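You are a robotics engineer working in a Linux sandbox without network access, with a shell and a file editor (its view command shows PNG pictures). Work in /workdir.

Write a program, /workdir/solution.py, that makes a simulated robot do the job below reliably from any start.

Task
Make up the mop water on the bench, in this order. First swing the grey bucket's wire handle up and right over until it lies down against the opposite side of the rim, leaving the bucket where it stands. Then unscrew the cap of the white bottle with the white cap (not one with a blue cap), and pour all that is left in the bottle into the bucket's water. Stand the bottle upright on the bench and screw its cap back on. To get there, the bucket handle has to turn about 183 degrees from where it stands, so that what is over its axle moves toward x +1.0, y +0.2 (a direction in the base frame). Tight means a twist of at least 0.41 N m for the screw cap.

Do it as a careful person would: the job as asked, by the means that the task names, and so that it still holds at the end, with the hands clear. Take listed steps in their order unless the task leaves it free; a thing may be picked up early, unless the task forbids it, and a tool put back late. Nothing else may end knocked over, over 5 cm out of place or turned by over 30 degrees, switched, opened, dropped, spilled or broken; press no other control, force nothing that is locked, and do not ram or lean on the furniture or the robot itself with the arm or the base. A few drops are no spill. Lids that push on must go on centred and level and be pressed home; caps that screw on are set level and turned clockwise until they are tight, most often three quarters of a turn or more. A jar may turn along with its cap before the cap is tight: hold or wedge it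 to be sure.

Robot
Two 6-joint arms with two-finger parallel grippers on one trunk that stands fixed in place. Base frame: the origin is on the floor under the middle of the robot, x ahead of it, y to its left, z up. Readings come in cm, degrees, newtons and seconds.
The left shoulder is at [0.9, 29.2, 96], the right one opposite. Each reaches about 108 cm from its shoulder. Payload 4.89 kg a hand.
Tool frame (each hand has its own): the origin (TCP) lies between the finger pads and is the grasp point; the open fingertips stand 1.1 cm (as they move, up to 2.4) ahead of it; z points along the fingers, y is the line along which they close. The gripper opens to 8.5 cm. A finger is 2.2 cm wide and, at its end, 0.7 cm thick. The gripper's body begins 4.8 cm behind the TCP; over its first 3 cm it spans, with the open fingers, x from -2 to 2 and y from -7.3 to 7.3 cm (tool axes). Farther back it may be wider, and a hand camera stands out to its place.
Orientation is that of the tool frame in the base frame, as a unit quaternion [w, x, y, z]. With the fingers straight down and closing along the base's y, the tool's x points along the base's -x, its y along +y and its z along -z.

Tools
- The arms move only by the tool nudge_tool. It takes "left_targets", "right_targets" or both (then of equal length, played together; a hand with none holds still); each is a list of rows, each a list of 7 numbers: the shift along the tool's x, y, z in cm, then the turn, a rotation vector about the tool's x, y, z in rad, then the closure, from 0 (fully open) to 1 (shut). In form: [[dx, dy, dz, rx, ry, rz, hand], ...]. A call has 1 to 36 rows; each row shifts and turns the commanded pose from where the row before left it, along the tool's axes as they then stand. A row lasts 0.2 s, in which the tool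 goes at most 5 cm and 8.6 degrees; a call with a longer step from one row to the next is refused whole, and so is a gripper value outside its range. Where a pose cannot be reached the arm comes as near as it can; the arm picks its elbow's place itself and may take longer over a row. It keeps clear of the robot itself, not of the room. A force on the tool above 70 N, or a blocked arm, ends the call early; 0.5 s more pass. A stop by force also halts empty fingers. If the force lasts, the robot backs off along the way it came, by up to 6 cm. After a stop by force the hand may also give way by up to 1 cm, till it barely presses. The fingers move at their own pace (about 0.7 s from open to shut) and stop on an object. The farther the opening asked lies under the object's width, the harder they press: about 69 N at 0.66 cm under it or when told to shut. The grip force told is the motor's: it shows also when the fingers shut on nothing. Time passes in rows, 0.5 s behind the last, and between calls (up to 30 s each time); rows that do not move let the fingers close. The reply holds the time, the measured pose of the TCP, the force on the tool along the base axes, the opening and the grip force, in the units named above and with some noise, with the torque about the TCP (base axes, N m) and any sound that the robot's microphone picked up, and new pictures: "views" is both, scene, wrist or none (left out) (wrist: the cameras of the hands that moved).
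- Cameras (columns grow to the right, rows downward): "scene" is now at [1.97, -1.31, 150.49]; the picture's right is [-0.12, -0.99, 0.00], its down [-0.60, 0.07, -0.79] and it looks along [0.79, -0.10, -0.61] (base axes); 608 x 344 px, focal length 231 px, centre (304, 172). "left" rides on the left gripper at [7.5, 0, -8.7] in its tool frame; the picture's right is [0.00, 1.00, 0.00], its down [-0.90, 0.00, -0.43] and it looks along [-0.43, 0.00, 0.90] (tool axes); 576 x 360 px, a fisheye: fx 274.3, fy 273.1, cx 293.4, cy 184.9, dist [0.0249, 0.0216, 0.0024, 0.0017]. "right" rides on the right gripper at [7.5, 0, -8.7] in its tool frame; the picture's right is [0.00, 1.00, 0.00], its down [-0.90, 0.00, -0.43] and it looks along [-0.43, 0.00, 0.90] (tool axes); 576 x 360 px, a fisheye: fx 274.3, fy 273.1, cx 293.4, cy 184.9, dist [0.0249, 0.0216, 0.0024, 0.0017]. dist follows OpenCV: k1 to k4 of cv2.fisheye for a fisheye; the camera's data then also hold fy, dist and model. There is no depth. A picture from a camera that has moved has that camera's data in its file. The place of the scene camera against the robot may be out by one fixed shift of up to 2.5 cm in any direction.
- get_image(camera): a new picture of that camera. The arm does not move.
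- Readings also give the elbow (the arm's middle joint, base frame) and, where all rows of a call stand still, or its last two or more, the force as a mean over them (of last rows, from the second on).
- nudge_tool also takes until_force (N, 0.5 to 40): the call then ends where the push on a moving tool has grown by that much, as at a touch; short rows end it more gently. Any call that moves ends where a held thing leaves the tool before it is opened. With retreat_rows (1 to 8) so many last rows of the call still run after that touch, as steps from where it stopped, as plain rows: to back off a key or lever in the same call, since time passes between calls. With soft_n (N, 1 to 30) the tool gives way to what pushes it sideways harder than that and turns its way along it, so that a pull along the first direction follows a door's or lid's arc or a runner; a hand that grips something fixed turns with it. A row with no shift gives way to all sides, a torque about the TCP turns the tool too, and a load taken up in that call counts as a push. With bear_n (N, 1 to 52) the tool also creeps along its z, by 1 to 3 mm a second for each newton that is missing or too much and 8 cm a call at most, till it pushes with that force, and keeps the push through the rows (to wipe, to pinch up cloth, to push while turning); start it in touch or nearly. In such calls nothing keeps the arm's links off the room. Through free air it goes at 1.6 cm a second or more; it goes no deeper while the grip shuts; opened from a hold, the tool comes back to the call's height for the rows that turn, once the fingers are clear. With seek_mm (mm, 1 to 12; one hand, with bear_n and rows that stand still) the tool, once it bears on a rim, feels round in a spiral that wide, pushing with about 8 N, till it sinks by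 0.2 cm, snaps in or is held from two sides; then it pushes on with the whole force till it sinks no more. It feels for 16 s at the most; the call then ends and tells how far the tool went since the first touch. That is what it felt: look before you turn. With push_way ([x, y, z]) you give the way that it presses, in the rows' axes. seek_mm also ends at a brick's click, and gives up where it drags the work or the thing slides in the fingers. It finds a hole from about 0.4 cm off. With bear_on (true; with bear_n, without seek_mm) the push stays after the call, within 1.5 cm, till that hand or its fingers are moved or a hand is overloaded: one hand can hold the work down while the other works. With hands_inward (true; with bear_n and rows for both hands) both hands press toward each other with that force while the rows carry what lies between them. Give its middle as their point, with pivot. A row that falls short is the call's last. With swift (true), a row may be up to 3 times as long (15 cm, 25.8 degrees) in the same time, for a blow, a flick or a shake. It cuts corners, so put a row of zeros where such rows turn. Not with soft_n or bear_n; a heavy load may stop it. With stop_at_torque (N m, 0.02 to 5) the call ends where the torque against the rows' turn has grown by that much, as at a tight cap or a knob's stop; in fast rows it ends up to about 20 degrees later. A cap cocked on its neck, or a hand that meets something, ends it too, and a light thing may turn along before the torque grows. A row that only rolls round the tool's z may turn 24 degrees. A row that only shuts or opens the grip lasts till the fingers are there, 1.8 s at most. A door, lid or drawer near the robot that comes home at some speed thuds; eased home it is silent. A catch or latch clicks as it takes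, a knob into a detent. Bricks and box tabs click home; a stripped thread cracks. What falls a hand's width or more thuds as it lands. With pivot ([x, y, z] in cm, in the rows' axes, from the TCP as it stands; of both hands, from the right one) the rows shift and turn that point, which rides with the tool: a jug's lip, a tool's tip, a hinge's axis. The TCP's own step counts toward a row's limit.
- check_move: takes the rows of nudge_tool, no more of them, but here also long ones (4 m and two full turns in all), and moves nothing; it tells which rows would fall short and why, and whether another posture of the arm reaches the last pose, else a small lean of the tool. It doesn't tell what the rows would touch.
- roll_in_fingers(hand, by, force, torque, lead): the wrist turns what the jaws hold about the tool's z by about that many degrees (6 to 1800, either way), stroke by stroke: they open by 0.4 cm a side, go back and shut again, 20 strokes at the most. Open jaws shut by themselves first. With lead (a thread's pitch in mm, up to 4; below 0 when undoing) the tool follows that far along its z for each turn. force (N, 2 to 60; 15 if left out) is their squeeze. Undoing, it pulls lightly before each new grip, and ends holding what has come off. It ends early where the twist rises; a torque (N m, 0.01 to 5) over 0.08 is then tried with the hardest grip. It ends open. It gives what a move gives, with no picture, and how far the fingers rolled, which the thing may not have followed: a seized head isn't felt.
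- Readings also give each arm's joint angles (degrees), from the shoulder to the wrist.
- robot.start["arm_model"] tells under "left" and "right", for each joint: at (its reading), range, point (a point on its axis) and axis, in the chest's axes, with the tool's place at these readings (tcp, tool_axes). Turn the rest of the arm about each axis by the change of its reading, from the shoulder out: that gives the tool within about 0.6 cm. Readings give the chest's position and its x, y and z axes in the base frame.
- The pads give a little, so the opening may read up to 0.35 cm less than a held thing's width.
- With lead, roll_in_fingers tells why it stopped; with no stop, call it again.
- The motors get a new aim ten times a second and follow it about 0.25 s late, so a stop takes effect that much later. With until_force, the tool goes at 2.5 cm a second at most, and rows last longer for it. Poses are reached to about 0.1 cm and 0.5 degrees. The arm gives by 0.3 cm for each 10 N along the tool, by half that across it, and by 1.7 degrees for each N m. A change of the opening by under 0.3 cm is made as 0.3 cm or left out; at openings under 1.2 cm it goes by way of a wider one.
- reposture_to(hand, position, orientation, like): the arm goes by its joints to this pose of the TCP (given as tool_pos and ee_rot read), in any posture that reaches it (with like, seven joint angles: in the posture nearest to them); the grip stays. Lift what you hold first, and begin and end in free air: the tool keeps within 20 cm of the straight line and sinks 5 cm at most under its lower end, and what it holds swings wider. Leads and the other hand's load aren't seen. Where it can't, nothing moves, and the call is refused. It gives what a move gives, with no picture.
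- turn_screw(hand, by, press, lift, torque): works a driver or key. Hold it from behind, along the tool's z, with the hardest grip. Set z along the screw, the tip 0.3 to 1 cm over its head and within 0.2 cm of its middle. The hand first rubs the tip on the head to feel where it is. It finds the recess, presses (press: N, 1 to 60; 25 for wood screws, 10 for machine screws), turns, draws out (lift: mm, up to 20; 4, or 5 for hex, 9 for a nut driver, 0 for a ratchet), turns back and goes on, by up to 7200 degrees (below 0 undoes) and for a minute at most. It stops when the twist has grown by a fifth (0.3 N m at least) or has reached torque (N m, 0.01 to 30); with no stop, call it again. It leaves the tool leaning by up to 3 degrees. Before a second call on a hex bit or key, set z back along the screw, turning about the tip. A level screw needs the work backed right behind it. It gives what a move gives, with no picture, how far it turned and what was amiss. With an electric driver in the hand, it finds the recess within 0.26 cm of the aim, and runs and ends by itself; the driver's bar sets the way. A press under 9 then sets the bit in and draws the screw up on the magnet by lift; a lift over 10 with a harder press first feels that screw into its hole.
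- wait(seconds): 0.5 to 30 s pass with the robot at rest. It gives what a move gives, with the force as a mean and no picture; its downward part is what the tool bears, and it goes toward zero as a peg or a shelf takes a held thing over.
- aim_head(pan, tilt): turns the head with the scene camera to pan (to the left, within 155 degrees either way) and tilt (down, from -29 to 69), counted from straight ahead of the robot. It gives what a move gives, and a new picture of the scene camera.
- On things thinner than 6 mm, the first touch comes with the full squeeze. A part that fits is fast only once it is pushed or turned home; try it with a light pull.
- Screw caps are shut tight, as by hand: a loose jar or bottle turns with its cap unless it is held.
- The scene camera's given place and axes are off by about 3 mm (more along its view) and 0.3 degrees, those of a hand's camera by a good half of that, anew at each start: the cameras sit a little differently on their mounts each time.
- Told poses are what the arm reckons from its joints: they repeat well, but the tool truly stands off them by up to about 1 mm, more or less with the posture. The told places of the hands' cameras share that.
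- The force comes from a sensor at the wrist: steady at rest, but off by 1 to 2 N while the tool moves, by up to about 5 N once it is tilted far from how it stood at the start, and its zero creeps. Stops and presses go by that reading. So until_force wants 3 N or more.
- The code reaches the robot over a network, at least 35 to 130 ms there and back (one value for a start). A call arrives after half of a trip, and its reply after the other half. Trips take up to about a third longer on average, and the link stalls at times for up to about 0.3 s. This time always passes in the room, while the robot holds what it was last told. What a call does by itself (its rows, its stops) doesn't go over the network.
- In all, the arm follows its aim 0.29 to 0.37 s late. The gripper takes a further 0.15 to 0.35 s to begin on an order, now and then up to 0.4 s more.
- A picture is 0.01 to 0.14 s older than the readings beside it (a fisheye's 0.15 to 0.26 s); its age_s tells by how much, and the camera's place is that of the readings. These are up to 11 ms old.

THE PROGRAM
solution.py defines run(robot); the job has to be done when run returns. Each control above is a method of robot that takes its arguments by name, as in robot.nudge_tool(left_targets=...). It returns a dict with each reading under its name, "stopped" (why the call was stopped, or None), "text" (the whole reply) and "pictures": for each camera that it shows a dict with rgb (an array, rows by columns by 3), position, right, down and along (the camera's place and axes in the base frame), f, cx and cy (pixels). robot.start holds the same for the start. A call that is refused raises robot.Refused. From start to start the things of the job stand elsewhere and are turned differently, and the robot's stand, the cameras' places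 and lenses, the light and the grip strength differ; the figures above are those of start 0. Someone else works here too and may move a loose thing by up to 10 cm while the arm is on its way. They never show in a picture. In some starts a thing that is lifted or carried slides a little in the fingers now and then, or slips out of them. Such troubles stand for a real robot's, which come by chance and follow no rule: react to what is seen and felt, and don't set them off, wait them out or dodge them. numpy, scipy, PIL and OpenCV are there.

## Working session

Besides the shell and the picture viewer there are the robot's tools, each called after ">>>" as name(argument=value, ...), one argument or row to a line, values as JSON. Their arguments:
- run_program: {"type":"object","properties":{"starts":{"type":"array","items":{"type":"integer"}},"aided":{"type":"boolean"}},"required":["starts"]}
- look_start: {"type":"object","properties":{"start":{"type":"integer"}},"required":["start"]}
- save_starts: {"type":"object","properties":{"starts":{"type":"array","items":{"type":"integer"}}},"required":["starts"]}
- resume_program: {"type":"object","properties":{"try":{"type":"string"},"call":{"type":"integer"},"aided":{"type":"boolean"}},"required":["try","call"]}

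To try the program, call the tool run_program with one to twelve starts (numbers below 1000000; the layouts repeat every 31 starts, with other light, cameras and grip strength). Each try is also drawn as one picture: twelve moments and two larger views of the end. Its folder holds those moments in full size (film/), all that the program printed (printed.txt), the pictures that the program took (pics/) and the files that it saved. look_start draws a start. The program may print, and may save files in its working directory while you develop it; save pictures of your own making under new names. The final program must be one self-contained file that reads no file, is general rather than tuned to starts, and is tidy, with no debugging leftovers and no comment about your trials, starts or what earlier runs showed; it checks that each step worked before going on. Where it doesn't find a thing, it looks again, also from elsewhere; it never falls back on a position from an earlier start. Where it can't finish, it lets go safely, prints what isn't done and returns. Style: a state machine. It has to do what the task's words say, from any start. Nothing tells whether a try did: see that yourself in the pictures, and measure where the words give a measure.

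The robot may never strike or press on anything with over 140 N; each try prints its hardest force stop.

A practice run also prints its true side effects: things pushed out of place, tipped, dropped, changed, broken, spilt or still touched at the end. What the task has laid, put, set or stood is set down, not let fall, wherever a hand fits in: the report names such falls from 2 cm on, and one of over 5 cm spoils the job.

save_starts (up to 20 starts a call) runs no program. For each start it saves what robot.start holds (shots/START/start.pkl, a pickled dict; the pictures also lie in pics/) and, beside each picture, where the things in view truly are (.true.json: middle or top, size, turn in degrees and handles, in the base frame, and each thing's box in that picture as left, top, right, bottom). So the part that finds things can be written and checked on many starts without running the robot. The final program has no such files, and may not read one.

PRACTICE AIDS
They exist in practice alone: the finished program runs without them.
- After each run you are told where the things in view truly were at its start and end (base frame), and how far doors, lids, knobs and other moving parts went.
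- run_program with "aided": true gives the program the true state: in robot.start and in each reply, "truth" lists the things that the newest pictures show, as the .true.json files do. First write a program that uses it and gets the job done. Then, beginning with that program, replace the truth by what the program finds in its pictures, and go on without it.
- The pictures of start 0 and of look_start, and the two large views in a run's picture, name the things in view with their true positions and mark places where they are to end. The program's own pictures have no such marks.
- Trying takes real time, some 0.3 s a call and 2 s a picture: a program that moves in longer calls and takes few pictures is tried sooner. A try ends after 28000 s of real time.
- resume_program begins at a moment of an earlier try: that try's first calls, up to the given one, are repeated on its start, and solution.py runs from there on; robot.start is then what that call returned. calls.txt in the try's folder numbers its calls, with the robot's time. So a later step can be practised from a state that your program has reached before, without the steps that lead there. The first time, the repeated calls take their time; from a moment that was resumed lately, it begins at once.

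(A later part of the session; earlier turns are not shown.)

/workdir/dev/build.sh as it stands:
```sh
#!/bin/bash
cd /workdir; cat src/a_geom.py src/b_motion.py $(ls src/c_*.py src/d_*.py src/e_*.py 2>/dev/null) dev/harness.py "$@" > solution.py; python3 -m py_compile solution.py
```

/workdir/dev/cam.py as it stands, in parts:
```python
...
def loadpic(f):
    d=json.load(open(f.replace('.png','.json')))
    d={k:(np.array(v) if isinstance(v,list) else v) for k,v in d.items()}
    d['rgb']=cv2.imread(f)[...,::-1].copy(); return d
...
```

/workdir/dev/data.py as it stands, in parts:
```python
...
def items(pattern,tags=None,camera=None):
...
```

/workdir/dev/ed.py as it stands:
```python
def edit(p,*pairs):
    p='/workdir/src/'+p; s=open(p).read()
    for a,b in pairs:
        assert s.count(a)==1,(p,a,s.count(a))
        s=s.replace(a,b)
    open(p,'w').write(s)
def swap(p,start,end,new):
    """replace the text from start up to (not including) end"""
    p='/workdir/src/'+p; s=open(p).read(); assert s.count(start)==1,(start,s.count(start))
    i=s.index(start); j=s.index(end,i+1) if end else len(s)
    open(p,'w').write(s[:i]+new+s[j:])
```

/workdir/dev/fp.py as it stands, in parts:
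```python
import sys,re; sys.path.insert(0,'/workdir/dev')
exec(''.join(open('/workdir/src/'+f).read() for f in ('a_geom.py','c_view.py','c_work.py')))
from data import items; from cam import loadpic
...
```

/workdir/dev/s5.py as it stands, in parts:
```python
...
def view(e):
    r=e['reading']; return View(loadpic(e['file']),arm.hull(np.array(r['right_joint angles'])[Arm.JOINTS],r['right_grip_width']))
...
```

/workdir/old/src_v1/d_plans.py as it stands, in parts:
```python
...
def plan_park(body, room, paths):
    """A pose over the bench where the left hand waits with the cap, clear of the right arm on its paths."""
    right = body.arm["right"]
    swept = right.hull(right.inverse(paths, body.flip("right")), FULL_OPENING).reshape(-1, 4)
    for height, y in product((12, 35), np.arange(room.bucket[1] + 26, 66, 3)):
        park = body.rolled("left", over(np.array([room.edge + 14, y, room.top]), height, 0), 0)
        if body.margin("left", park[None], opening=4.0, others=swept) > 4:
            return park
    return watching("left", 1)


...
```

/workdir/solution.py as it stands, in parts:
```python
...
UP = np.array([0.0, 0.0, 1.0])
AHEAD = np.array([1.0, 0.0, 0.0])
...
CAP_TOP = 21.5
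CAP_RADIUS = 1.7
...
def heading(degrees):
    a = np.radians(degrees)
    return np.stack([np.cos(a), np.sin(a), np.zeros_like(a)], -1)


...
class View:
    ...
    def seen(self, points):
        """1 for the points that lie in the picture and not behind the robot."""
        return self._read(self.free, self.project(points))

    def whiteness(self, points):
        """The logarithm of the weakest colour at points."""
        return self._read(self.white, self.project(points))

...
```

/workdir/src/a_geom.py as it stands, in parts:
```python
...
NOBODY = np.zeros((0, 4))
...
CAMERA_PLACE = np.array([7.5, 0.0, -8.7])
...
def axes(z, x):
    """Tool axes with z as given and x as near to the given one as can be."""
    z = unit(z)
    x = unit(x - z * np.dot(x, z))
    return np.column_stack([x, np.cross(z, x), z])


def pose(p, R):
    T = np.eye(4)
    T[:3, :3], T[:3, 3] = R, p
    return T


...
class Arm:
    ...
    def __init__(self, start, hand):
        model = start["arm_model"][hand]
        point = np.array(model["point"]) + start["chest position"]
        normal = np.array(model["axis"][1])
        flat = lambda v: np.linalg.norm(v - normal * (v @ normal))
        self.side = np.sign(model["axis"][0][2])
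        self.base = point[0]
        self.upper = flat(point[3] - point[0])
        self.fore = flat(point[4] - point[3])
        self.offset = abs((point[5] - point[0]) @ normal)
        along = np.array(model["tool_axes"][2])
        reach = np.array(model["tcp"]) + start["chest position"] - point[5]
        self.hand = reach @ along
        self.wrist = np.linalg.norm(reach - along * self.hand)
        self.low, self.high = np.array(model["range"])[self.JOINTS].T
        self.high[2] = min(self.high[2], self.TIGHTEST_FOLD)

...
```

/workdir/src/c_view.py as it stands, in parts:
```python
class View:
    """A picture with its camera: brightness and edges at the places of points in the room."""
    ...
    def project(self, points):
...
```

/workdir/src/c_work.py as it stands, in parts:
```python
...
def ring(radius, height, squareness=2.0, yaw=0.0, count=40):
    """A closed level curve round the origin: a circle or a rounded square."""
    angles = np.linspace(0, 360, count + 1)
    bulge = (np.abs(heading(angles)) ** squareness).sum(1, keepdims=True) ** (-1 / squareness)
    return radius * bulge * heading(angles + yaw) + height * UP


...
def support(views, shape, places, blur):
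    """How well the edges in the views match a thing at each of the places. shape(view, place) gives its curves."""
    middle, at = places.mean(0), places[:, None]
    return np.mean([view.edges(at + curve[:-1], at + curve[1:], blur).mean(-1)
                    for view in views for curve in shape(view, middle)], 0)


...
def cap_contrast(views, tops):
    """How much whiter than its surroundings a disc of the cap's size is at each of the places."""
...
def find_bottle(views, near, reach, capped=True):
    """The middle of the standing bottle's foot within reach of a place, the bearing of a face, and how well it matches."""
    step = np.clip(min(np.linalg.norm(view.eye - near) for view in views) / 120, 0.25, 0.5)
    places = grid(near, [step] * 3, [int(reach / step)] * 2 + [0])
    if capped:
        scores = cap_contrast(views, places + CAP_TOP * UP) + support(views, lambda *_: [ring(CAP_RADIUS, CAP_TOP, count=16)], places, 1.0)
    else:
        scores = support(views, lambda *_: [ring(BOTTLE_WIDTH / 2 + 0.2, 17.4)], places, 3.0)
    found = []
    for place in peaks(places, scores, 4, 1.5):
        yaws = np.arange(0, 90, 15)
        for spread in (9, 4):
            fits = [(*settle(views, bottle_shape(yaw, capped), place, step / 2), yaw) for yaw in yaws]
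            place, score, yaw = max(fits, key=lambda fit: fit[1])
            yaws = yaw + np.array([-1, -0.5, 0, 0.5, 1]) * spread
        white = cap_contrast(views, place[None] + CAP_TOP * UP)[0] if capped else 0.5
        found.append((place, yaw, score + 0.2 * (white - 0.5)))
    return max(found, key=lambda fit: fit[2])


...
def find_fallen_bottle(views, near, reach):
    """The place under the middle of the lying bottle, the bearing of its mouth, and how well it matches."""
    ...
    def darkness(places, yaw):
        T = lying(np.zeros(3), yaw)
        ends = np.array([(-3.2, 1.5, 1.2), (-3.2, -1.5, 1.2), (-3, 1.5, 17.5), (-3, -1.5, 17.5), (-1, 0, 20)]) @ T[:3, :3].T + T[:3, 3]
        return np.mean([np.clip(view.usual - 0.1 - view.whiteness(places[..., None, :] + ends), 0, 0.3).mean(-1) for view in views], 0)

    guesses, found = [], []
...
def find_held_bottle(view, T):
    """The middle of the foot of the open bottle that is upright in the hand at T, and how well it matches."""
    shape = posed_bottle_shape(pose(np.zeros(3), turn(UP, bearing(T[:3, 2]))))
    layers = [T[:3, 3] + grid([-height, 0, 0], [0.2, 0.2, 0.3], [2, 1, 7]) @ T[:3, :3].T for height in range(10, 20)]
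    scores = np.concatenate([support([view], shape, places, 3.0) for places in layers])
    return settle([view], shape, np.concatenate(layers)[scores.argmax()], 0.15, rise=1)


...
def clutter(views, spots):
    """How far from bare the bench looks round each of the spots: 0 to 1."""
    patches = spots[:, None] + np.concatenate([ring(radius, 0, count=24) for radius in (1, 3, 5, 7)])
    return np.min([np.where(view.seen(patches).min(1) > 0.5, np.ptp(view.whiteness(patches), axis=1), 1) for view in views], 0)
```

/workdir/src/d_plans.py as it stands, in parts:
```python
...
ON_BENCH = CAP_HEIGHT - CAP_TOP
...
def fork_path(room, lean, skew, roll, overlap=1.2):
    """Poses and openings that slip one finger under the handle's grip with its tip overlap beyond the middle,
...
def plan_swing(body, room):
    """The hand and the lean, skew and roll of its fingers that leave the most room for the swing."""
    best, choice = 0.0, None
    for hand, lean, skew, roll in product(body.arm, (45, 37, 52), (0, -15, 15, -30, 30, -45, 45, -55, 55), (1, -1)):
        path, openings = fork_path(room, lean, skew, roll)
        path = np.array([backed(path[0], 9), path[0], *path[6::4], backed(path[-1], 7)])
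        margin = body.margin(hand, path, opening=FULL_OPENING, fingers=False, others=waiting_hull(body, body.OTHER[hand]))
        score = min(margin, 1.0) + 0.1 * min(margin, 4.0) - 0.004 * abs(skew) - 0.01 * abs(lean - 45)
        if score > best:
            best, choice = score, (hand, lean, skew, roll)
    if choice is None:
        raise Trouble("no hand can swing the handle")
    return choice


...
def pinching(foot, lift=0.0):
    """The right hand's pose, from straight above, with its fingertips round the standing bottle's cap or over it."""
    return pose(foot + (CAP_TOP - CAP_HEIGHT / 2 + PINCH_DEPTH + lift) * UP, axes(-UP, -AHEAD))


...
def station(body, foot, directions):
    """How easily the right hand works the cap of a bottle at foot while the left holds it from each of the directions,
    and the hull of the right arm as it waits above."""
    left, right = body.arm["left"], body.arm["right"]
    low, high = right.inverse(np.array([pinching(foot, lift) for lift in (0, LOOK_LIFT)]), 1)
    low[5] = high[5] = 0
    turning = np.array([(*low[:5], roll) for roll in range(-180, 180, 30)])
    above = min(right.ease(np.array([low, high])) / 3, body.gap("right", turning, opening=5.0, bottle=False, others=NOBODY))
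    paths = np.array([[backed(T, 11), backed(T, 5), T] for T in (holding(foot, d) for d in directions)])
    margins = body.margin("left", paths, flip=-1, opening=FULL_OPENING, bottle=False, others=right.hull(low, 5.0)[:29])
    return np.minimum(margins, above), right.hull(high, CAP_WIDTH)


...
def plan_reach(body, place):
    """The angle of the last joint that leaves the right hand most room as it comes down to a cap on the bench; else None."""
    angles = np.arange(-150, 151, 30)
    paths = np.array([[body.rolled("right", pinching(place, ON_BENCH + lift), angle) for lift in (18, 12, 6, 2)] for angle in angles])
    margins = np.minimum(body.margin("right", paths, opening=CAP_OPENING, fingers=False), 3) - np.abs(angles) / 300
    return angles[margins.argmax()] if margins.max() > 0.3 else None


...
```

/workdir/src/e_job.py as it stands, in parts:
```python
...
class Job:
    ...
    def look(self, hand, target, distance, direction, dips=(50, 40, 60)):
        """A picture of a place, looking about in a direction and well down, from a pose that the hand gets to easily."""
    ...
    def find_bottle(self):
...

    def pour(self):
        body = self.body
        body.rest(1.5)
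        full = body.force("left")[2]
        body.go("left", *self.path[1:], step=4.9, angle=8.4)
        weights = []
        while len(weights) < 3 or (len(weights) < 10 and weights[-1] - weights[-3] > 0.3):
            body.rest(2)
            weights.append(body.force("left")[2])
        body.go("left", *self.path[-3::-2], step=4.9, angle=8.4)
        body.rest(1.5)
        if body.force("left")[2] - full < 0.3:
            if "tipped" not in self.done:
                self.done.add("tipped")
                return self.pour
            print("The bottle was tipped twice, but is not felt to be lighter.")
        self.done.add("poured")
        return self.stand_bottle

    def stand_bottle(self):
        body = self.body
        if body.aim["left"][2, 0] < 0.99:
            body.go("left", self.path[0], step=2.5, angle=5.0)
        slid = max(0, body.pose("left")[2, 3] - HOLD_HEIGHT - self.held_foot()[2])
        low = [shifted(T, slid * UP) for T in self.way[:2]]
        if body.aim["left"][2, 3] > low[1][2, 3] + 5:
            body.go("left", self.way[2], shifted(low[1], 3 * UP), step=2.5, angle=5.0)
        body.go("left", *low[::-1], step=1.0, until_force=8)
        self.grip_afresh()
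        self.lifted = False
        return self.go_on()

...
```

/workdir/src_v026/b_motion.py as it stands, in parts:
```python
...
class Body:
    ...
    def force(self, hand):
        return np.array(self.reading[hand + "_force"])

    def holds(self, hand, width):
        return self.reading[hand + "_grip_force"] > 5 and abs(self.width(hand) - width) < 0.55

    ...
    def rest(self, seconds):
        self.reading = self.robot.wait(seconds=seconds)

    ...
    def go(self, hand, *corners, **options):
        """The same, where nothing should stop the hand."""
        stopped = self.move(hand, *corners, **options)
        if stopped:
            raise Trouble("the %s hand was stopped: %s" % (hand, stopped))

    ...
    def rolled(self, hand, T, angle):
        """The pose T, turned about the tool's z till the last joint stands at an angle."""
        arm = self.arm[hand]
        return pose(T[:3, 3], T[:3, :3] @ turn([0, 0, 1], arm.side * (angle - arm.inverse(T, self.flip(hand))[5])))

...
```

View /workdir/dev/m.png

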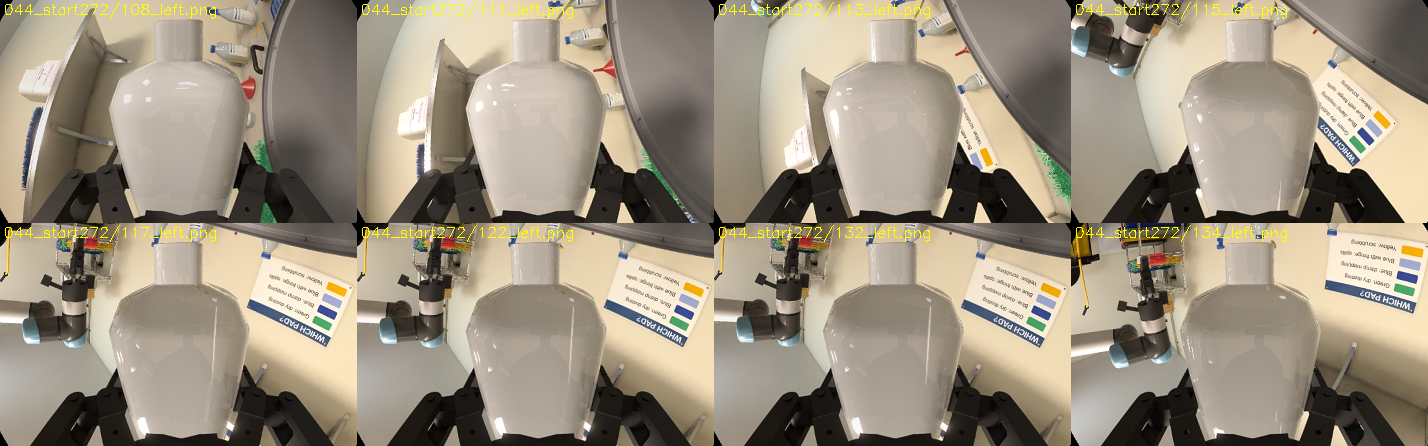

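```bash
cd /workdir/dev && python3 - <<'EOF'
from ed import *
swap('e_job.py','    def pour(self):','    def stand_bottle(','''    def pour(self):
        """Turn the bottle over till its weight stays the same, and a second time if it has not become lighter."""
        body = self.body
        full = body.weight("left")
        for _ in range(2):
            body.go("left", *self.path[1:], step=4.9, angle=8.4)
            weights = []
            while len(weights) < 4 or (len(weights) < 12 and weights[-3] - weights[-1] > 0.3):
                weights.append(body.weight("left"))
            body.go("left", *self.path[-3::-2], step=4.9, angle=8.4)
            if full - body.weight("left") > 0.3:
                break
        else:
            print("The bottle was turned over twice, but is not felt to be lighter.")
        self.done.add("poured")
        return self.stand_bottle

''')
edit('b_motion.py',('''    def holds(self, hand, width):''','''    def weight(self, hand):
        """What the hand bears at rest, but for the sensor's zero."""
        self.rest(2)
        return -self.force(hand)[2]

    def holds(self, hand, width):'''))
edit('d_plans.py',('''        path, openings = fork_path(room, lean, skew, roll)
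''','''        path = fork_path(room, lean, skew, roll)[0]
'''),('''    left, right = body.arm["left"], body.arm["right"]
''','''    right = body.arm["right"]
'''),
('''    paths = np.array([[body.rolled("right", pinching(place, ON_BENCH + lift), angle) for lift in (18, 12, 6, 2)] for angle in angles])
''','''    descent = [pinching(place, ON_BENCH + lift) for lift in (18, 12, 6, 2)]
    paths = np.array([[body.rolled("right", T, angle) for T in descent] for angle in angles])
'''))
edit('c_work.py',('''    return np.min([np.where(view.seen(patches).min(1) > 0.5, np.ptp(view.whiteness(patches), axis=1), 1) for view in views], 0)''',
'''    spreads = [np.where(view.seen(patches).min(1) > 0.5, np.ptp(view.whiteness(patches), axis=1), 1) for view in views]
    return np.min(spreads, 0, initial=1)'''),
('''        scores = cap_contrast(views, places + CAP_TOP * UP) + support(views, lambda *_: [ring(CAP_RADIUS, CAP_TOP, count=16)], places, 1.0)
''','''        scores = support(views, lambda *_: [ring(CAP_RADIUS, CAP_TOP, count=16)], places, 1.0)
        scores += cap_contrast(views, places + CAP_TOP * UP)
'''),
('''        ends = np.array([(-3.2, 1.5, 1.2), (-3.2, -1.5, 1.2), (-3, 1.5, 17.5), (-3, -1.5, 17.5), (-1, 0, 20)]) @ T[:3, :3].T + T[:3, 3]
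        return np.mean([np.clip(view.usual - 0.1 - view.whiteness(places[..., None, :] + ends), 0, 0.3).mean(-1) for view in views], 0)
''','''        unlabelled = np.array([(-3.2, 1.5, 1.2), (-3.2, -1.5, 1.2), (-3, 1.5, 17.5), (-3, -1.5, 17.5), (-1, 0, 20)])
        points = places[..., None, :] + unlabelled @ T[:3, :3].T + T[:3, 3]
        return np.mean([np.clip(view.usual - 0.1 - view.whiteness(points), 0, 0.3).mean(-1) for view in views], 0)
'''))
EOF
cd /workdir; cat src/*.py > solution.py; python3 -m py_compile solution.py; awk 'length>125 {print NR": "$0}' solution.py; grep -n '#' solution.py | cut -c1-100; grep -n 'open(\|pickle\|truth' solution.py
```

```text
561:     steps = [np.where(view.seen(places) > 0.9, view.whiteness(places + 0.7 * AHEAD) - view.whiteness(places - 0.7 * AHEAD), 0)
861:     spots = np.array([(room.edge + depth, room.bucket[1] - aside, room.top) for depth in (8, 11, 14, 17) for aside in asides])
876:     """Corners of the right hand's way as it carries the bottle to where the left hand can hold it, and from which direction."""
1047:         """Feel for the neck on all sides of the lowered cap and go to the middle. Tells whether the cap is round the neck."""
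1147:                 self.views += self.look(hand, room.axle + out * heading(sense * bearing_out), 35, -sense * direction, (48, 56, 40))
1197:         for hand, middle in (("right", room.bottle), ("right", at(-58)), ("right", at(-28)), ("right", at(-5)), ("left", at(30))):
1202:             standing, fallen = find_bottle(self.views, middle, 24, not self.cap_off), find_fallen_bottle(self.views, middle, 24)
21:# The gripper (cm).
26:# The things of the job (cm).
959:    # Looking
1032:    # Feeling
1122:    # The states: the handle
1179:    # The states: getting hold of the bottle
1262:    # The states: putting the loose cap down and taking it up
1302:    # The states: opening, pouring and closing
1411:    # The states: ending, and going on after a trouble
```

```bash
cd /workdir/dev && python3 - <<'EOF'
from ed import *
edit('c_work.py',('''    steps = [np.where(view.seen(places) > 0.9, view.whiteness(places + 0.7 * AHEAD) - view.whiteness(places - 0.7 * AHEAD), 0)
             for view in views]
''','''    steps = [(view.seen(places) > 0.9) * (view.whiteness(places + 0.7 * AHEAD) - view.whiteness(places - 0.7 * AHEAD))
             for view in views]
'''))
edit('d_plans.py',('''    spots = np.array([(room.edge + depth, room.bucket[1] - aside, room.top) for depth in (8, 11, 14, 17) for aside in asides])
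''','''    spots = np.array([(room.edge + depth, room.bucket[1] - aside, room.top)
                      for depth, aside in product((8, 11, 14, 17), asides)])
'''),('''"""Corners of the right hand's way as it carries the bottle to where the left hand can hold it, and from which direction."""''',
'''"""Corners of the right hand's way as it carries the bottle to where the left can hold it, and from which direction."""'''))
edit('e_job.py',('''"""Feel for the neck on all sides of the lowered cap and go to the middle. Tells whether the cap is round the neck."""''',
'''"""Feel for the neck on all sides of the lowered cap and go to the middle. Tells whether the neck is in the cap."""'''),
('''                self.views += self.look(hand, room.axle + out * heading(sense * bearing_out), 35, -sense * direction, (48, 56, 40))
''','''                target = room.axle + out * heading(sense * bearing_out)
                self.views += self.look(hand, target, 35, -sense * direction, (48, 56, 40))
'''),
('''        for hand, middle in (("right", room.bottle), ("right", at(-58)), ("right", at(-28)), ("right", at(-5)), ("left", at(30))):
''','''        for hand, middle in zip(["right"] * 4 + ["left"], (room.bottle, at(-58), at(-28), at(-5), at(30))):
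'''),
('''            standing, fallen = find_bottle(self.views, middle, 24, not self.cap_off), find_fallen_bottle(self.views, middle, 24)
''','''            standing = find_bottle(self.views, middle, 24, not self.cap_off)
            fallen = find_fallen_bottle(self.views, middle, 24)
'''))
EOF
cd /workdir; cat src/*.py > solution.py; python3 -m py_compile solution.py; awk 'length>125' solution.py | wc -l; wc -l solution.py; rm -rf src_v045; cp -r src src_v045; md5sum solution.py
```

```text
0
1469 solution.py
fb26ce10498315ef3938649d718830b4  solution.py
```

>>> run_program(
  starts=[4001,4107,4213,4319,4425,4531,4637,4743,4849,4955,5061,5167],
)

```text
start 4001: the program ran to its end; ended at 374 s after 135 calls; force stops 0; side effects: none; picture: runs/045_start4001/film.png
truly, at the start (base frame, cm): bucket handle middle [58.5, 10.5, 109.8], turned to 93.0 degrees (shut 93.0, open -93.0); neutral cleaner bottle middle [71.0, -25.0, 96.6], turned 10.0 degrees; bucket middle [63.0, 23.0, 99.2], turned -20.0 degrees; pad bench top top [92.3, 15.0, 86.0], turned -90.0 degrees
truly, at the end (base frame, cm): bucket handle middle [67.5, 35.5, 109.8], turned to -93.0 degrees (shut 93.0, open -93.0); neutral cleaner bottle middle [64.3, -20.5, 96.6], turned -31.0 degrees; bucket middle [63.0, 23.0, 99.2], turned -20.0 degrees; pad bench top top [92.3, 15.0, 86.0], turned -90.0 degrees
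truly, parts that move: bucket handle turns from 93 (shut) to -93 (open) degrees: 93 at the start, -93 to 93 on the way, -93 at the end; brush drawer slides from 0 (shut) to 400 (open) mm: 0 at the start, 0 to 0 on the way, 0 at the end; trigger turns from 0 (shut) to 20 (open) degrees: -0 at the start, -0 to -0 on the way, -0 at the end; glove drawer slides from 0 (shut) to 400 (open) mm: 0 at the start, 0 to 0 on the way, 0 at the end
The mop water is made up.

start 4107: the program ran to its end; ended at 387 s after 139 calls; force stops 0; side effects: none; picture: runs/045_start4107/film.png
truly, at the start (base frame, cm): bucket handle middle [75.2, 15.6, 109.8], turned to 93.0 degrees (shut 93.0, open -93.0); neutral cleaner bottle middle [55.0, -28.9, 96.6], turned -160.0 degrees; bucket middle [62.3, 18.7, 99.2], turned 77.0 degrees; pad bench top top [92.3, 10.0, 86.0], turned -90.0 degrees; screw cap middle [55.0, -28.9, 106.6], turned -160.0 degrees
truly, at the end (base frame, cm): bucket handle middle [49.3, 21.9, 109.8], turned to -93.0 degrees (shut 93.0, open -93.0); neutral cleaner bottle middle [64.0, -25.3, 96.6], turned 169.0 degrees; bucket middle [62.2, 18.7, 99.2], turned 76.0 degrees; pad bench top top [92.3, 10.0, 86.0], turned -90.0 degrees
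truly, parts that move: bucket handle turns from 93 (shut) to -93 (open) degrees: 93 at the start, -93 to 93 on the way, -93 at the end; brush drawer slides from 0 (shut) to 400 (open) mm: 0 at the start, 0 to 0 on the way, 0 at the end; glove drawer slides from 0 (shut) to 400 (open) mm: 0 at the start, 0 to 0 on the way, 0 at the end
The mop water is made up.

start 4213: the program ran to its end; ended at 364 s after 135 calls; force stops 0; side effects: none; picture: runs/045_start4213/film.png
truly, at the start (base frame, cm): bucket handle middle [66.0, 1.7, 109.8], turned to 93.0 degrees (shut 93.0, open -93.0); neutral cleaner bottle middle [74.9, -32.1, 96.6], turned 149.0 degrees; bucket middle [66.0, 15.0, 99.2], turned 0.0 degrees
truly, at the end (base frame, cm): bucket handle middle [66.0, 28.2, 109.8], turned to -93.0 degrees (shut 93.0, open -93.0); neutral cleaner bottle middle [64.7, -29.2, 96.6], turned 154.0 degrees; bucket middle [66.0, 15.0, 99.2], turned 0.0 degrees; pad bench top top [92.3, 10.0, 86.0], turned -90.0 degrees
truly, parts that move: bucket handle turns from 93 (shut) to -93 (open) degrees: 93 at the start, -93 to 93 on the way, -93 at the end; brush drawer slides from 0 (shut) to 400 (open) mm: 0 at the start, 0 to 0 on the way, 0 at the end; trigger turns from 0 (shut) to 20 (open) degrees: -0 at the start, -0 to -0 on the way, -0 at the end; glove drawer slides from 0 (shut) to 400 (open) mm: 0 at the start, 0 to 0 on the way, 0 at the end
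The mop water is made up.

start 4319: the program ran to its end; ended at 359 s after 134 calls; force stops 0; side effects: none; picture: runs/045_start4319/film.png
truly, at the start (base frame, cm): bucket handle middle [61.0, 1.7, 109.8], turned to 93.0 degrees (shut 93.0, open -93.0); neutral cleaner bottle middle [56.2, -25.3, 96.6], turned 98.0 degrees; bucket middle [61.0, 15.0, 99.2], turned 0.0 degrees; screw cap middle [56.2, -25.3, 106.6], turned 98.0 degrees
truly, at the end (base frame, cm): bucket handle middle [61.0, 28.3, 109.8], turned to -93.0 degrees (shut 93.0, open -93.0); neutral cleaner bottle middle [60.1, -25.0, 96.6], turned 63.0 degrees; bucket middle [61.0, 15.0, 99.2], turned 0.0 degrees; pad bench top top [87.3, 10.0, 86.0], turned -90.0 degrees
truly, parts that move: bucket handle turns from 93 (shut) to -93 (open) degrees: 93 at the start, -93 to 93 on the way, -93 at the end; brush drawer slides from 0 (shut) to 400 (open) mm: 0 at the start, 0 to 0 on the way, 0 at the end; glove drawer slides from 0 (shut) to 400 (open) mm: 0 at the start, 0 to 0 on the way, 0 at the end
The mop water is made up.

start 4425: the program ran to its end; ended at 363 s after 134 calls; force stops 0; side effects: none; picture: runs/045_start4425/film.png
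truly, at the start (base frame, cm): bucket handle middle [64.9, 2.3, 109.8], turned to 93.0 degrees (shut 93.0, open -93.0); neutral cleaner bottle middle [64.3, -16.7, 96.6], turned -150.0 degrees; bucket middle [64.3, 15.6, 99.2], turned 2.0 degrees; screw cap middle [64.3, -16.7, 106.6], turned -150.0 degrees
truly, at the end (base frame, cm): bucket handle middle [63.8, 28.9, 109.8], turned to -93.0 degrees (shut 93.0, open -93.0); neutral cleaner bottle middle [64.5, -22.8, 96.6], turned 160.0 degrees; bucket middle [64.3, 15.6, 99.2], turned 2.0 degrees; pad bench top top [92.3, 10.0, 86.0], turned -90.0 degrees
truly, parts that move: bucket handle turns from 93 (shut) to -93 (open) degrees: 93 at the start, -93 to 93 on the way, -93 at the end; brush drawer slides from 0 (shut) to 400 (open) mm: 0 at the start, 0 to 0 on the way, 0 at the end; glove drawer slides from 0 (shut) to 400 (open) mm: 0 at the start, 0 to 0 on the way, 0 at the end
The mop water is made up.

start 4531: the program ran to its end; ended at 369 s after 135 calls; force stops 0; side effects: none; picture: runs/045_start4531/film.png
truly, at the start (base frame, cm): bucket handle middle [66.0, 1.7, 109.8], turned to 93.0 degrees (shut 93.0, open -93.0); neutral cleaner bottle middle [64.5, -31.7, 96.6], turned -149.0 degrees; bucket middle [66.0, 15.0, 99.2], turned 0.0 degrees
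truly, at the end (base frame, cm): bucket handle middle [66.0, 28.3, 109.8], turned to -93.0 degrees (shut 93.0, open -93.0); neutral cleaner bottle middle [63.9, -28.7, 96.6], turned -105.0 degrees; bucket middle [66.0, 15.0, 99.2], turned 0.0 degrees; pad bench top top [92.3, 10.0, 86.0], turned -90.0 degrees
truly, parts that move: bucket handle turns from 93 (shut) to -93 (open) degrees: 93 at the start, -93 to 93 on the way, -93 at the end; brush drawer slides from 0 (shut) to 400 (open) mm: 0 at the start, 0 to 0 on the way, 0 at the end; glove drawer slides from 0 (shut) to 400 (open) mm: 0 at the start, 0 to 0 on the way, 0 at the end
The mop water is made up.

start 4637: the program ran to its end; ended at 331 s after 119 calls; force stops 0; side effects: none; picture: runs/045_start4637/film.png
truly, at the start (base frame, cm): bucket handle middle [61.0, 6.7, 109.8], turned to 93.0 degrees (shut 93.0, open -93.0); neutral cleaner bottle middle [58.3, -16.0, 96.6], turned -99.0 degrees; bucket middle [61.0, 20.0, 99.2], turned 0.0 degrees; pad bench top top [87.3, 15.0, 86.0], turned -90.0 degrees; screw cap middle [58.3, -16.0, 106.6], turned -99.0 degrees
truly, at the end (base frame, cm): bucket handle middle [61.0, 33.3, 109.8], turned to -93.0 degrees (shut 93.0, open -93.0); neutral cleaner bottle middle [58.3, -16.0, 96.6], turned -92.0 degrees; bucket middle [61.0, 20.0, 99.2], turned 0.0 degrees; pad bench top top [87.3, 15.0, 86.0], turned -90.0 degrees
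truly, parts that move: bucket handle turns from 93 (shut) to -93 (open) degrees: 93 at the start, -93 to 93 on the way, -93 at the end; brush drawer slides from 0 (shut) to 400 (open) mm: 0 at the start, 0 to 0 on the way, 0 at the end; glove drawer slides from 0 (shut) to 400 (open) mm: 0 at the start, 0 to 0 on the way, 0 at the end
The mop water is made up.

start 4743: the program ran to its end; ended at 366 s after 134 calls; force stops 0; side effects: none; picture: runs/045_start4743/film.png
truly, at the start (base frame, cm): bucket handle middle [49.3, 4.0, 109.8], turned to 93.0 degrees (shut 93.0, open -93.0); neutral cleaner bottle middle [70.7, -19.2, 96.6], turned 169.0 degrees; bucket middle [62.3, 6.6, 99.2], turned -79.0 degrees
truly, at the end (base frame, cm): bucket handle middle [75.3, 9.2, 109.8], turned to -93.0 degrees (shut 93.0, open -93.0); neutral cleaner bottle middle [64.4, -35.9, 96.6], turned 167.0 degrees; bucket middle [62.3, 6.6, 99.2], turned -79.0 degrees; pad bench top top [92.3, 10.0, 86.0], turned -90.0 degrees
truly, parts that move: bucket handle turns from 93 (shut) to -93 (open) degrees: 93 at the start, -93 to 93 on the way, -93 at the end; brush drawer slides from 0 (shut) to 400 (open) mm: 0 at the start, 0 to 0 on the way, 0 at the end; glove drawer slides from 0 (shut) to 400 (open) mm: 0 at the start, 0 to 0 on the way, 0 at the end
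The mop water is made up.

start 4849: the program ran to its end; ended at 381 s after 143 calls; force stops 0; side effects: none; picture: runs/045_start4849/film.png
truly, at the start (base frame, cm): bucket handle middle [43.5, 18.9, 109.8], turned to 93.0 degrees (shut 93.0, open -93.0); neutral cleaner bottle middle [60.6, -28.2, 96.6], turned 143.0 degrees; bucket middle [56.3, 22.3, 99.2], turned -75.0 degrees; pad bench top top [87.3, 10.0, 86.0], turned -90.0 degrees; screw cap middle [60.6, -28.2, 106.6], turned 143.0 degrees
truly, at the end (base frame, cm): neutral cleaner bottle middle [60.1, -22.6, 96.6], turned 161.0 degrees; bucket middle [56.3, 22.3, 99.2], turned -75.0 degrees; pad bench top top [87.3, 10.0, 86.0], turned -90.0 degrees
truly, parts that move: bucket handle turns from 93 (shut) to -93 (open) degrees: 93 at the start, -93 to 93 on the way, -93 at the end; brush drawer slides from 0 (shut) to 400 (open) mm: 0 at the start, 0 to 0 on the way, 0 at the end; glove drawer slides from 0 (shut) to 400 (open) mm: 0 at the start, 0 to 0 on the way, 0 at the end
The mop water is made up.

start 4955: the program ran to its end; ended at 368 s after 134 calls; force stops 0; side effects: none; picture: runs/045_start4955/film.png
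truly, at the start (base frame, cm): bucket handle middle [53.3, 5.3, 109.8], turned to 93.0 degrees (shut 93.0, open -93.0); neutral cleaner bottle middle [64.9, -29.7, 96.6], turned -135.0 degrees; bucket middle [57.9, 17.8, 99.2], turned -20.0 degrees; pad bench top top [87.3, 10.0, 86.0], turned -90.0 degrees
truly, at the end (base frame, cm): bucket handle middle [62.5, 30.3, 109.8], turned to -93.0 degrees (shut 93.0, open -93.0); neutral cleaner bottle middle [60.3, -26.0, 96.6], turned -112.0 degrees; bucket middle [57.9, 17.8, 99.2], turned -20.0 degrees; pad bench top top [87.3, 10.0, 86.0], turned -90.0 degrees
truly, parts that move: bucket handle turns from 93 (shut) to -93 (open) degrees: 93 at the start, -93 to 93 on the way, -93 at the end; brush drawer slides from 0 (shut) to 400 (open) mm: 0 at the start, 0 to 0 on the way, 0 at the end; trigger turns from 0 (shut) to 20 (open) degrees: -0 at the start, -0 to -0 on the way, -0 at the end; glove drawer slides from 0 (shut) to 400 (open) mm: 0 at the start, 0 to 0 on the way, 0 at the end
The mop water is made up.

start 5061: the program ran to its end; ended at 354 s after 131 calls; force stops 0; side effects: none; picture: runs/045_start5061/film.png
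truly, at the start (base frame, cm): bucket handle middle [68.0, -16.8, 109.8], turned to 93.0 degrees (shut 93.0, open -93.0); neutral cleaner bottle middle [73.3, -37.4, 96.6], turned -131.0 degrees; bucket middle [69.8, -3.6, 99.2], turned -8.0 degrees
truly, at the end (base frame, cm): bucket handle middle [71.6, 9.5, 109.8], turned to -93.0 degrees (shut 93.0, open -93.0); neutral cleaner bottle middle [60.2, -37.9, 96.6], turned -107.0 degrees; bucket middle [69.8, -3.6, 99.2], turned -8.0 degrees; pad bench top top [97.3, 5.0, 86.0], turned -90.0 degrees; screw cap middle [60.2, -37.9, 106.6], turned 147.0 degrees
truly, parts that move: bucket handle turns from 93 (shut) to -93 (open) degrees: 93 at the start, -93 to 93 on the way, -93 at the end; brush drawer slides from 0 (shut) to 400 (open) mm: 0 at the start, 0 to 0 on the way, 0 at the end; glove drawer slides from 0 (shut) to 400 (open) mm: 0 at the start, 0 to 0 on the way, 0 at the end; trigger turns from 0 (shut) to 20 (open) degrees: -0 at the start, -0 to -0 on the way, -0 at the end
The mop water is made up.

start 5167: the program ran to its end; ended at 345 s after 119 calls; force stops 0; side effects: none; picture: runs/045_start5167/film.png
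truly, at the start (base frame, cm): bucket handle middle [71.0, 6.7, 109.8], turned to 93.0 degrees (shut 93.0, open -93.0); neutral cleaner bottle middle [69.6, -29.8, 96.6], turned 141.0 degrees; bucket middle [71.0, 20.0, 99.2], turned 0.0 degrees; pad bench top top [97.3, 15.0, 86.0], turned -90.0 degrees
truly, at the end (base frame, cm): bucket handle middle [71.0, 33.2, 109.8], turned to -93.0 degrees (shut 93.0, open -93.0); neutral cleaner bottle middle [69.6, -29.7, 96.6], turned 147.0 degrees; bucket middle [71.0, 20.0, 99.2], turned 0.0 degrees; pad bench top top [97.3, 15.0, 86.0], turned -90.0 degrees
truly, parts that move: bucket handle turns from 93 (shut) to -93 (open) degrees: 93 at the start, -93 to 93 on the way, -93 at the end; brush drawer slides from 0 (shut) to 400 (open) mm: 0 at the start, 0 to 0 on the way, 0 at the end; glove drawer slides from 0 (shut) to 400 (open) mm: 0 at the start, 0 to 0 on the way, 0 at the end
The mop water is made up.
```

```bash
cd /workdir; for d in runs/045*; do echo "$d: $(grep -v '^ *$' $d/printed.txt | cut -c1-140 | tr '\n' '|')"; done; ls runs/045_start4001/film | tail -5
```

```text
runs/045_start4001: The mop water is made up.|
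runs/045_start4107: The mop water is made up.|
runs/045_start4213: The mop water is made up.|
runs/045_start4319: The mop water is made up.|
runs/045_start4425: The mop water is made up.|
runs/045_start4531: The mop water is made up.|
runs/045_start4637: The mop water is made up.|
runs/045_start4743: The mop water is made up.|
runs/045_start4849: The mop water is made up.|
runs/045_start4955: The mop water is made up.|
runs/045_start5061: The mop water is made up.|
runs/045_start5167: The mop water is made up.|
07_184s.png
08_226s.png
09_252s.png
10_336s.png
11_374s.png
```

```bash
cd /workdir/dev; cat > fin.py <<'EOF'
import sys,re; sys.path.insert(0,'/workdir/dev')
exec(''.join(open('/workdir/src/'+f).read() for f in ('a_geom.py','c_view.py','c_work.py')))
from cam import loadpic
import glob,json
ends={4001:(64.3,-20.5),4107:(64,-25.3),4213:(64.7,-29.2),4319:(60.1,-25),4425:(64.5,-22.8),4531:(63.9,-28.7),4637:(58.3,-16),4743:(64.4,-35.9),4849:(60.1,-22.6),4955:(60.3,-26),5061:(60.2,-37.9),5167:(69.6,-29.7)}
tiles=[]
for s,e in ends.items():
    d=f'/workdir/runs/045_start{s}'; foot=np.array([*e,86.0])
    p=loadpic(sorted(glob.glob(d+'/pics/*_right.png'))[-1]); v=View(p,NOBODY); c=v.project(foot+17*UP).astype(int)
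    im=cv2.copyMakeBorder(p['rgb'][...,::-1],80,80,80,80,0); a=im[c[1]:c[1]+160,c[0]:c[0]+160].copy()
    cv2.putText(a,str(s),(3,14),0,0.5,(0,0,255),1)
    f=cv2.imread(sorted(glob.glob(d+'/film/*.png'))[-1]); tiles.append(np.hstack([a,cv2.resize(f[30:250,100:500],(290,160),interpolation=cv2.INTER_AREA)]))
    held=[]
    for g in sorted(glob.glob(d+'/pics/*_left.png'))[1:]:
        q=loadpic(g); M=np.array([q['right'],q['down'],q['along']]).T@np.linalg.inv(np.array([[0,1,0],[-.9,0,-.43],[-.43,0,.9]]).T)
        if M[2,0]>0.97:
            T=pose(q['position']-M@CAMERA_PLACE,axes(M[:,2],M[:,0])); ft,sc=find_held_bottle(View(q,NOBODY),T); held.append(round(float(T[2,3]-ft[2]-13),1))
    print(s,'capped %.2f open %.2f'%tuple(find_bottle([v],foot,2,k)[2] for k in (True,False)),'slid',held)
cv2.imwrite('m.png',np.vstack([np.hstack(tiles[i:i+3]) for i in range(0,12,3)]))
EOF
python3 fin.py; md5sum ../solution.py ../runs/045_start4001/solution.py
```

```text
4001 capped 0.68 open 0.36 slid [0.2, 0.3, 0.3]
4107 capped 0.67 open 0.32 slid [-0.1, 0.1, 0.2]
4213 capped 0.67 open 0.32 slid [0.2, 0.1, 0.2]
4319 capped 0.71 open 0.34 slid [0.1, -0.1, -0.1]
4425 capped 0.68 open 0.34 slid [1.4, 1.4, 1.4]
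4531 capped 0.70 open 0.28 slid [0.0, 0.8, 0.7]
4637 capped 0.68 open 0.31 slid [-0.1, -0.3, -0.1]
4743 capped 0.69 open 0.29 slid [-0.1, -0.1, 0.0]
4849 capped 0.68 open 0.33 slid [0.3, 0.4, 0.4]
4955 capped 0.68 open 0.32 slid [-0.1, -0.1, -0.0]
5061 capped 0.68 open 0.30 slid [-0.4, -0.3, -0.3]
5167 capped 0.64 open 0.32 slid [0.1, 0.1, 0.2]
fb26ce10498315ef3938649d718830b4  ../solution.py
fb26ce10498315ef3938649d718830b4  ../runs/045_start4001/solution.py
```

View /workdir/dev/m.png

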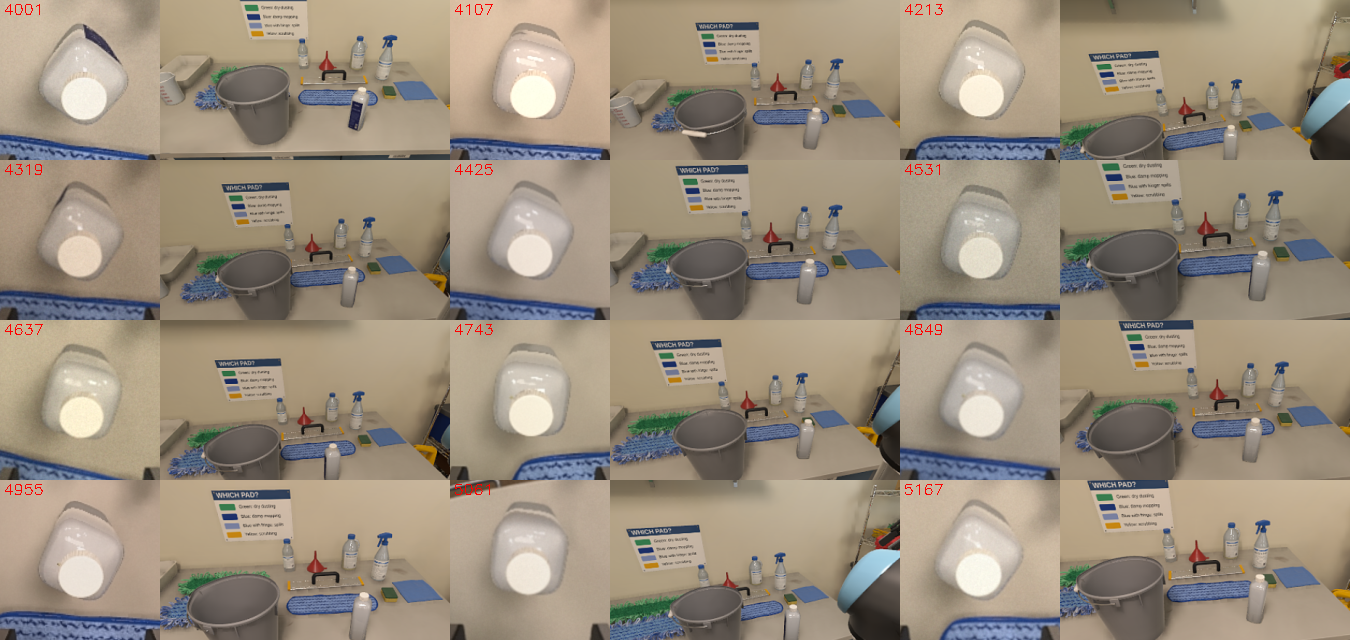

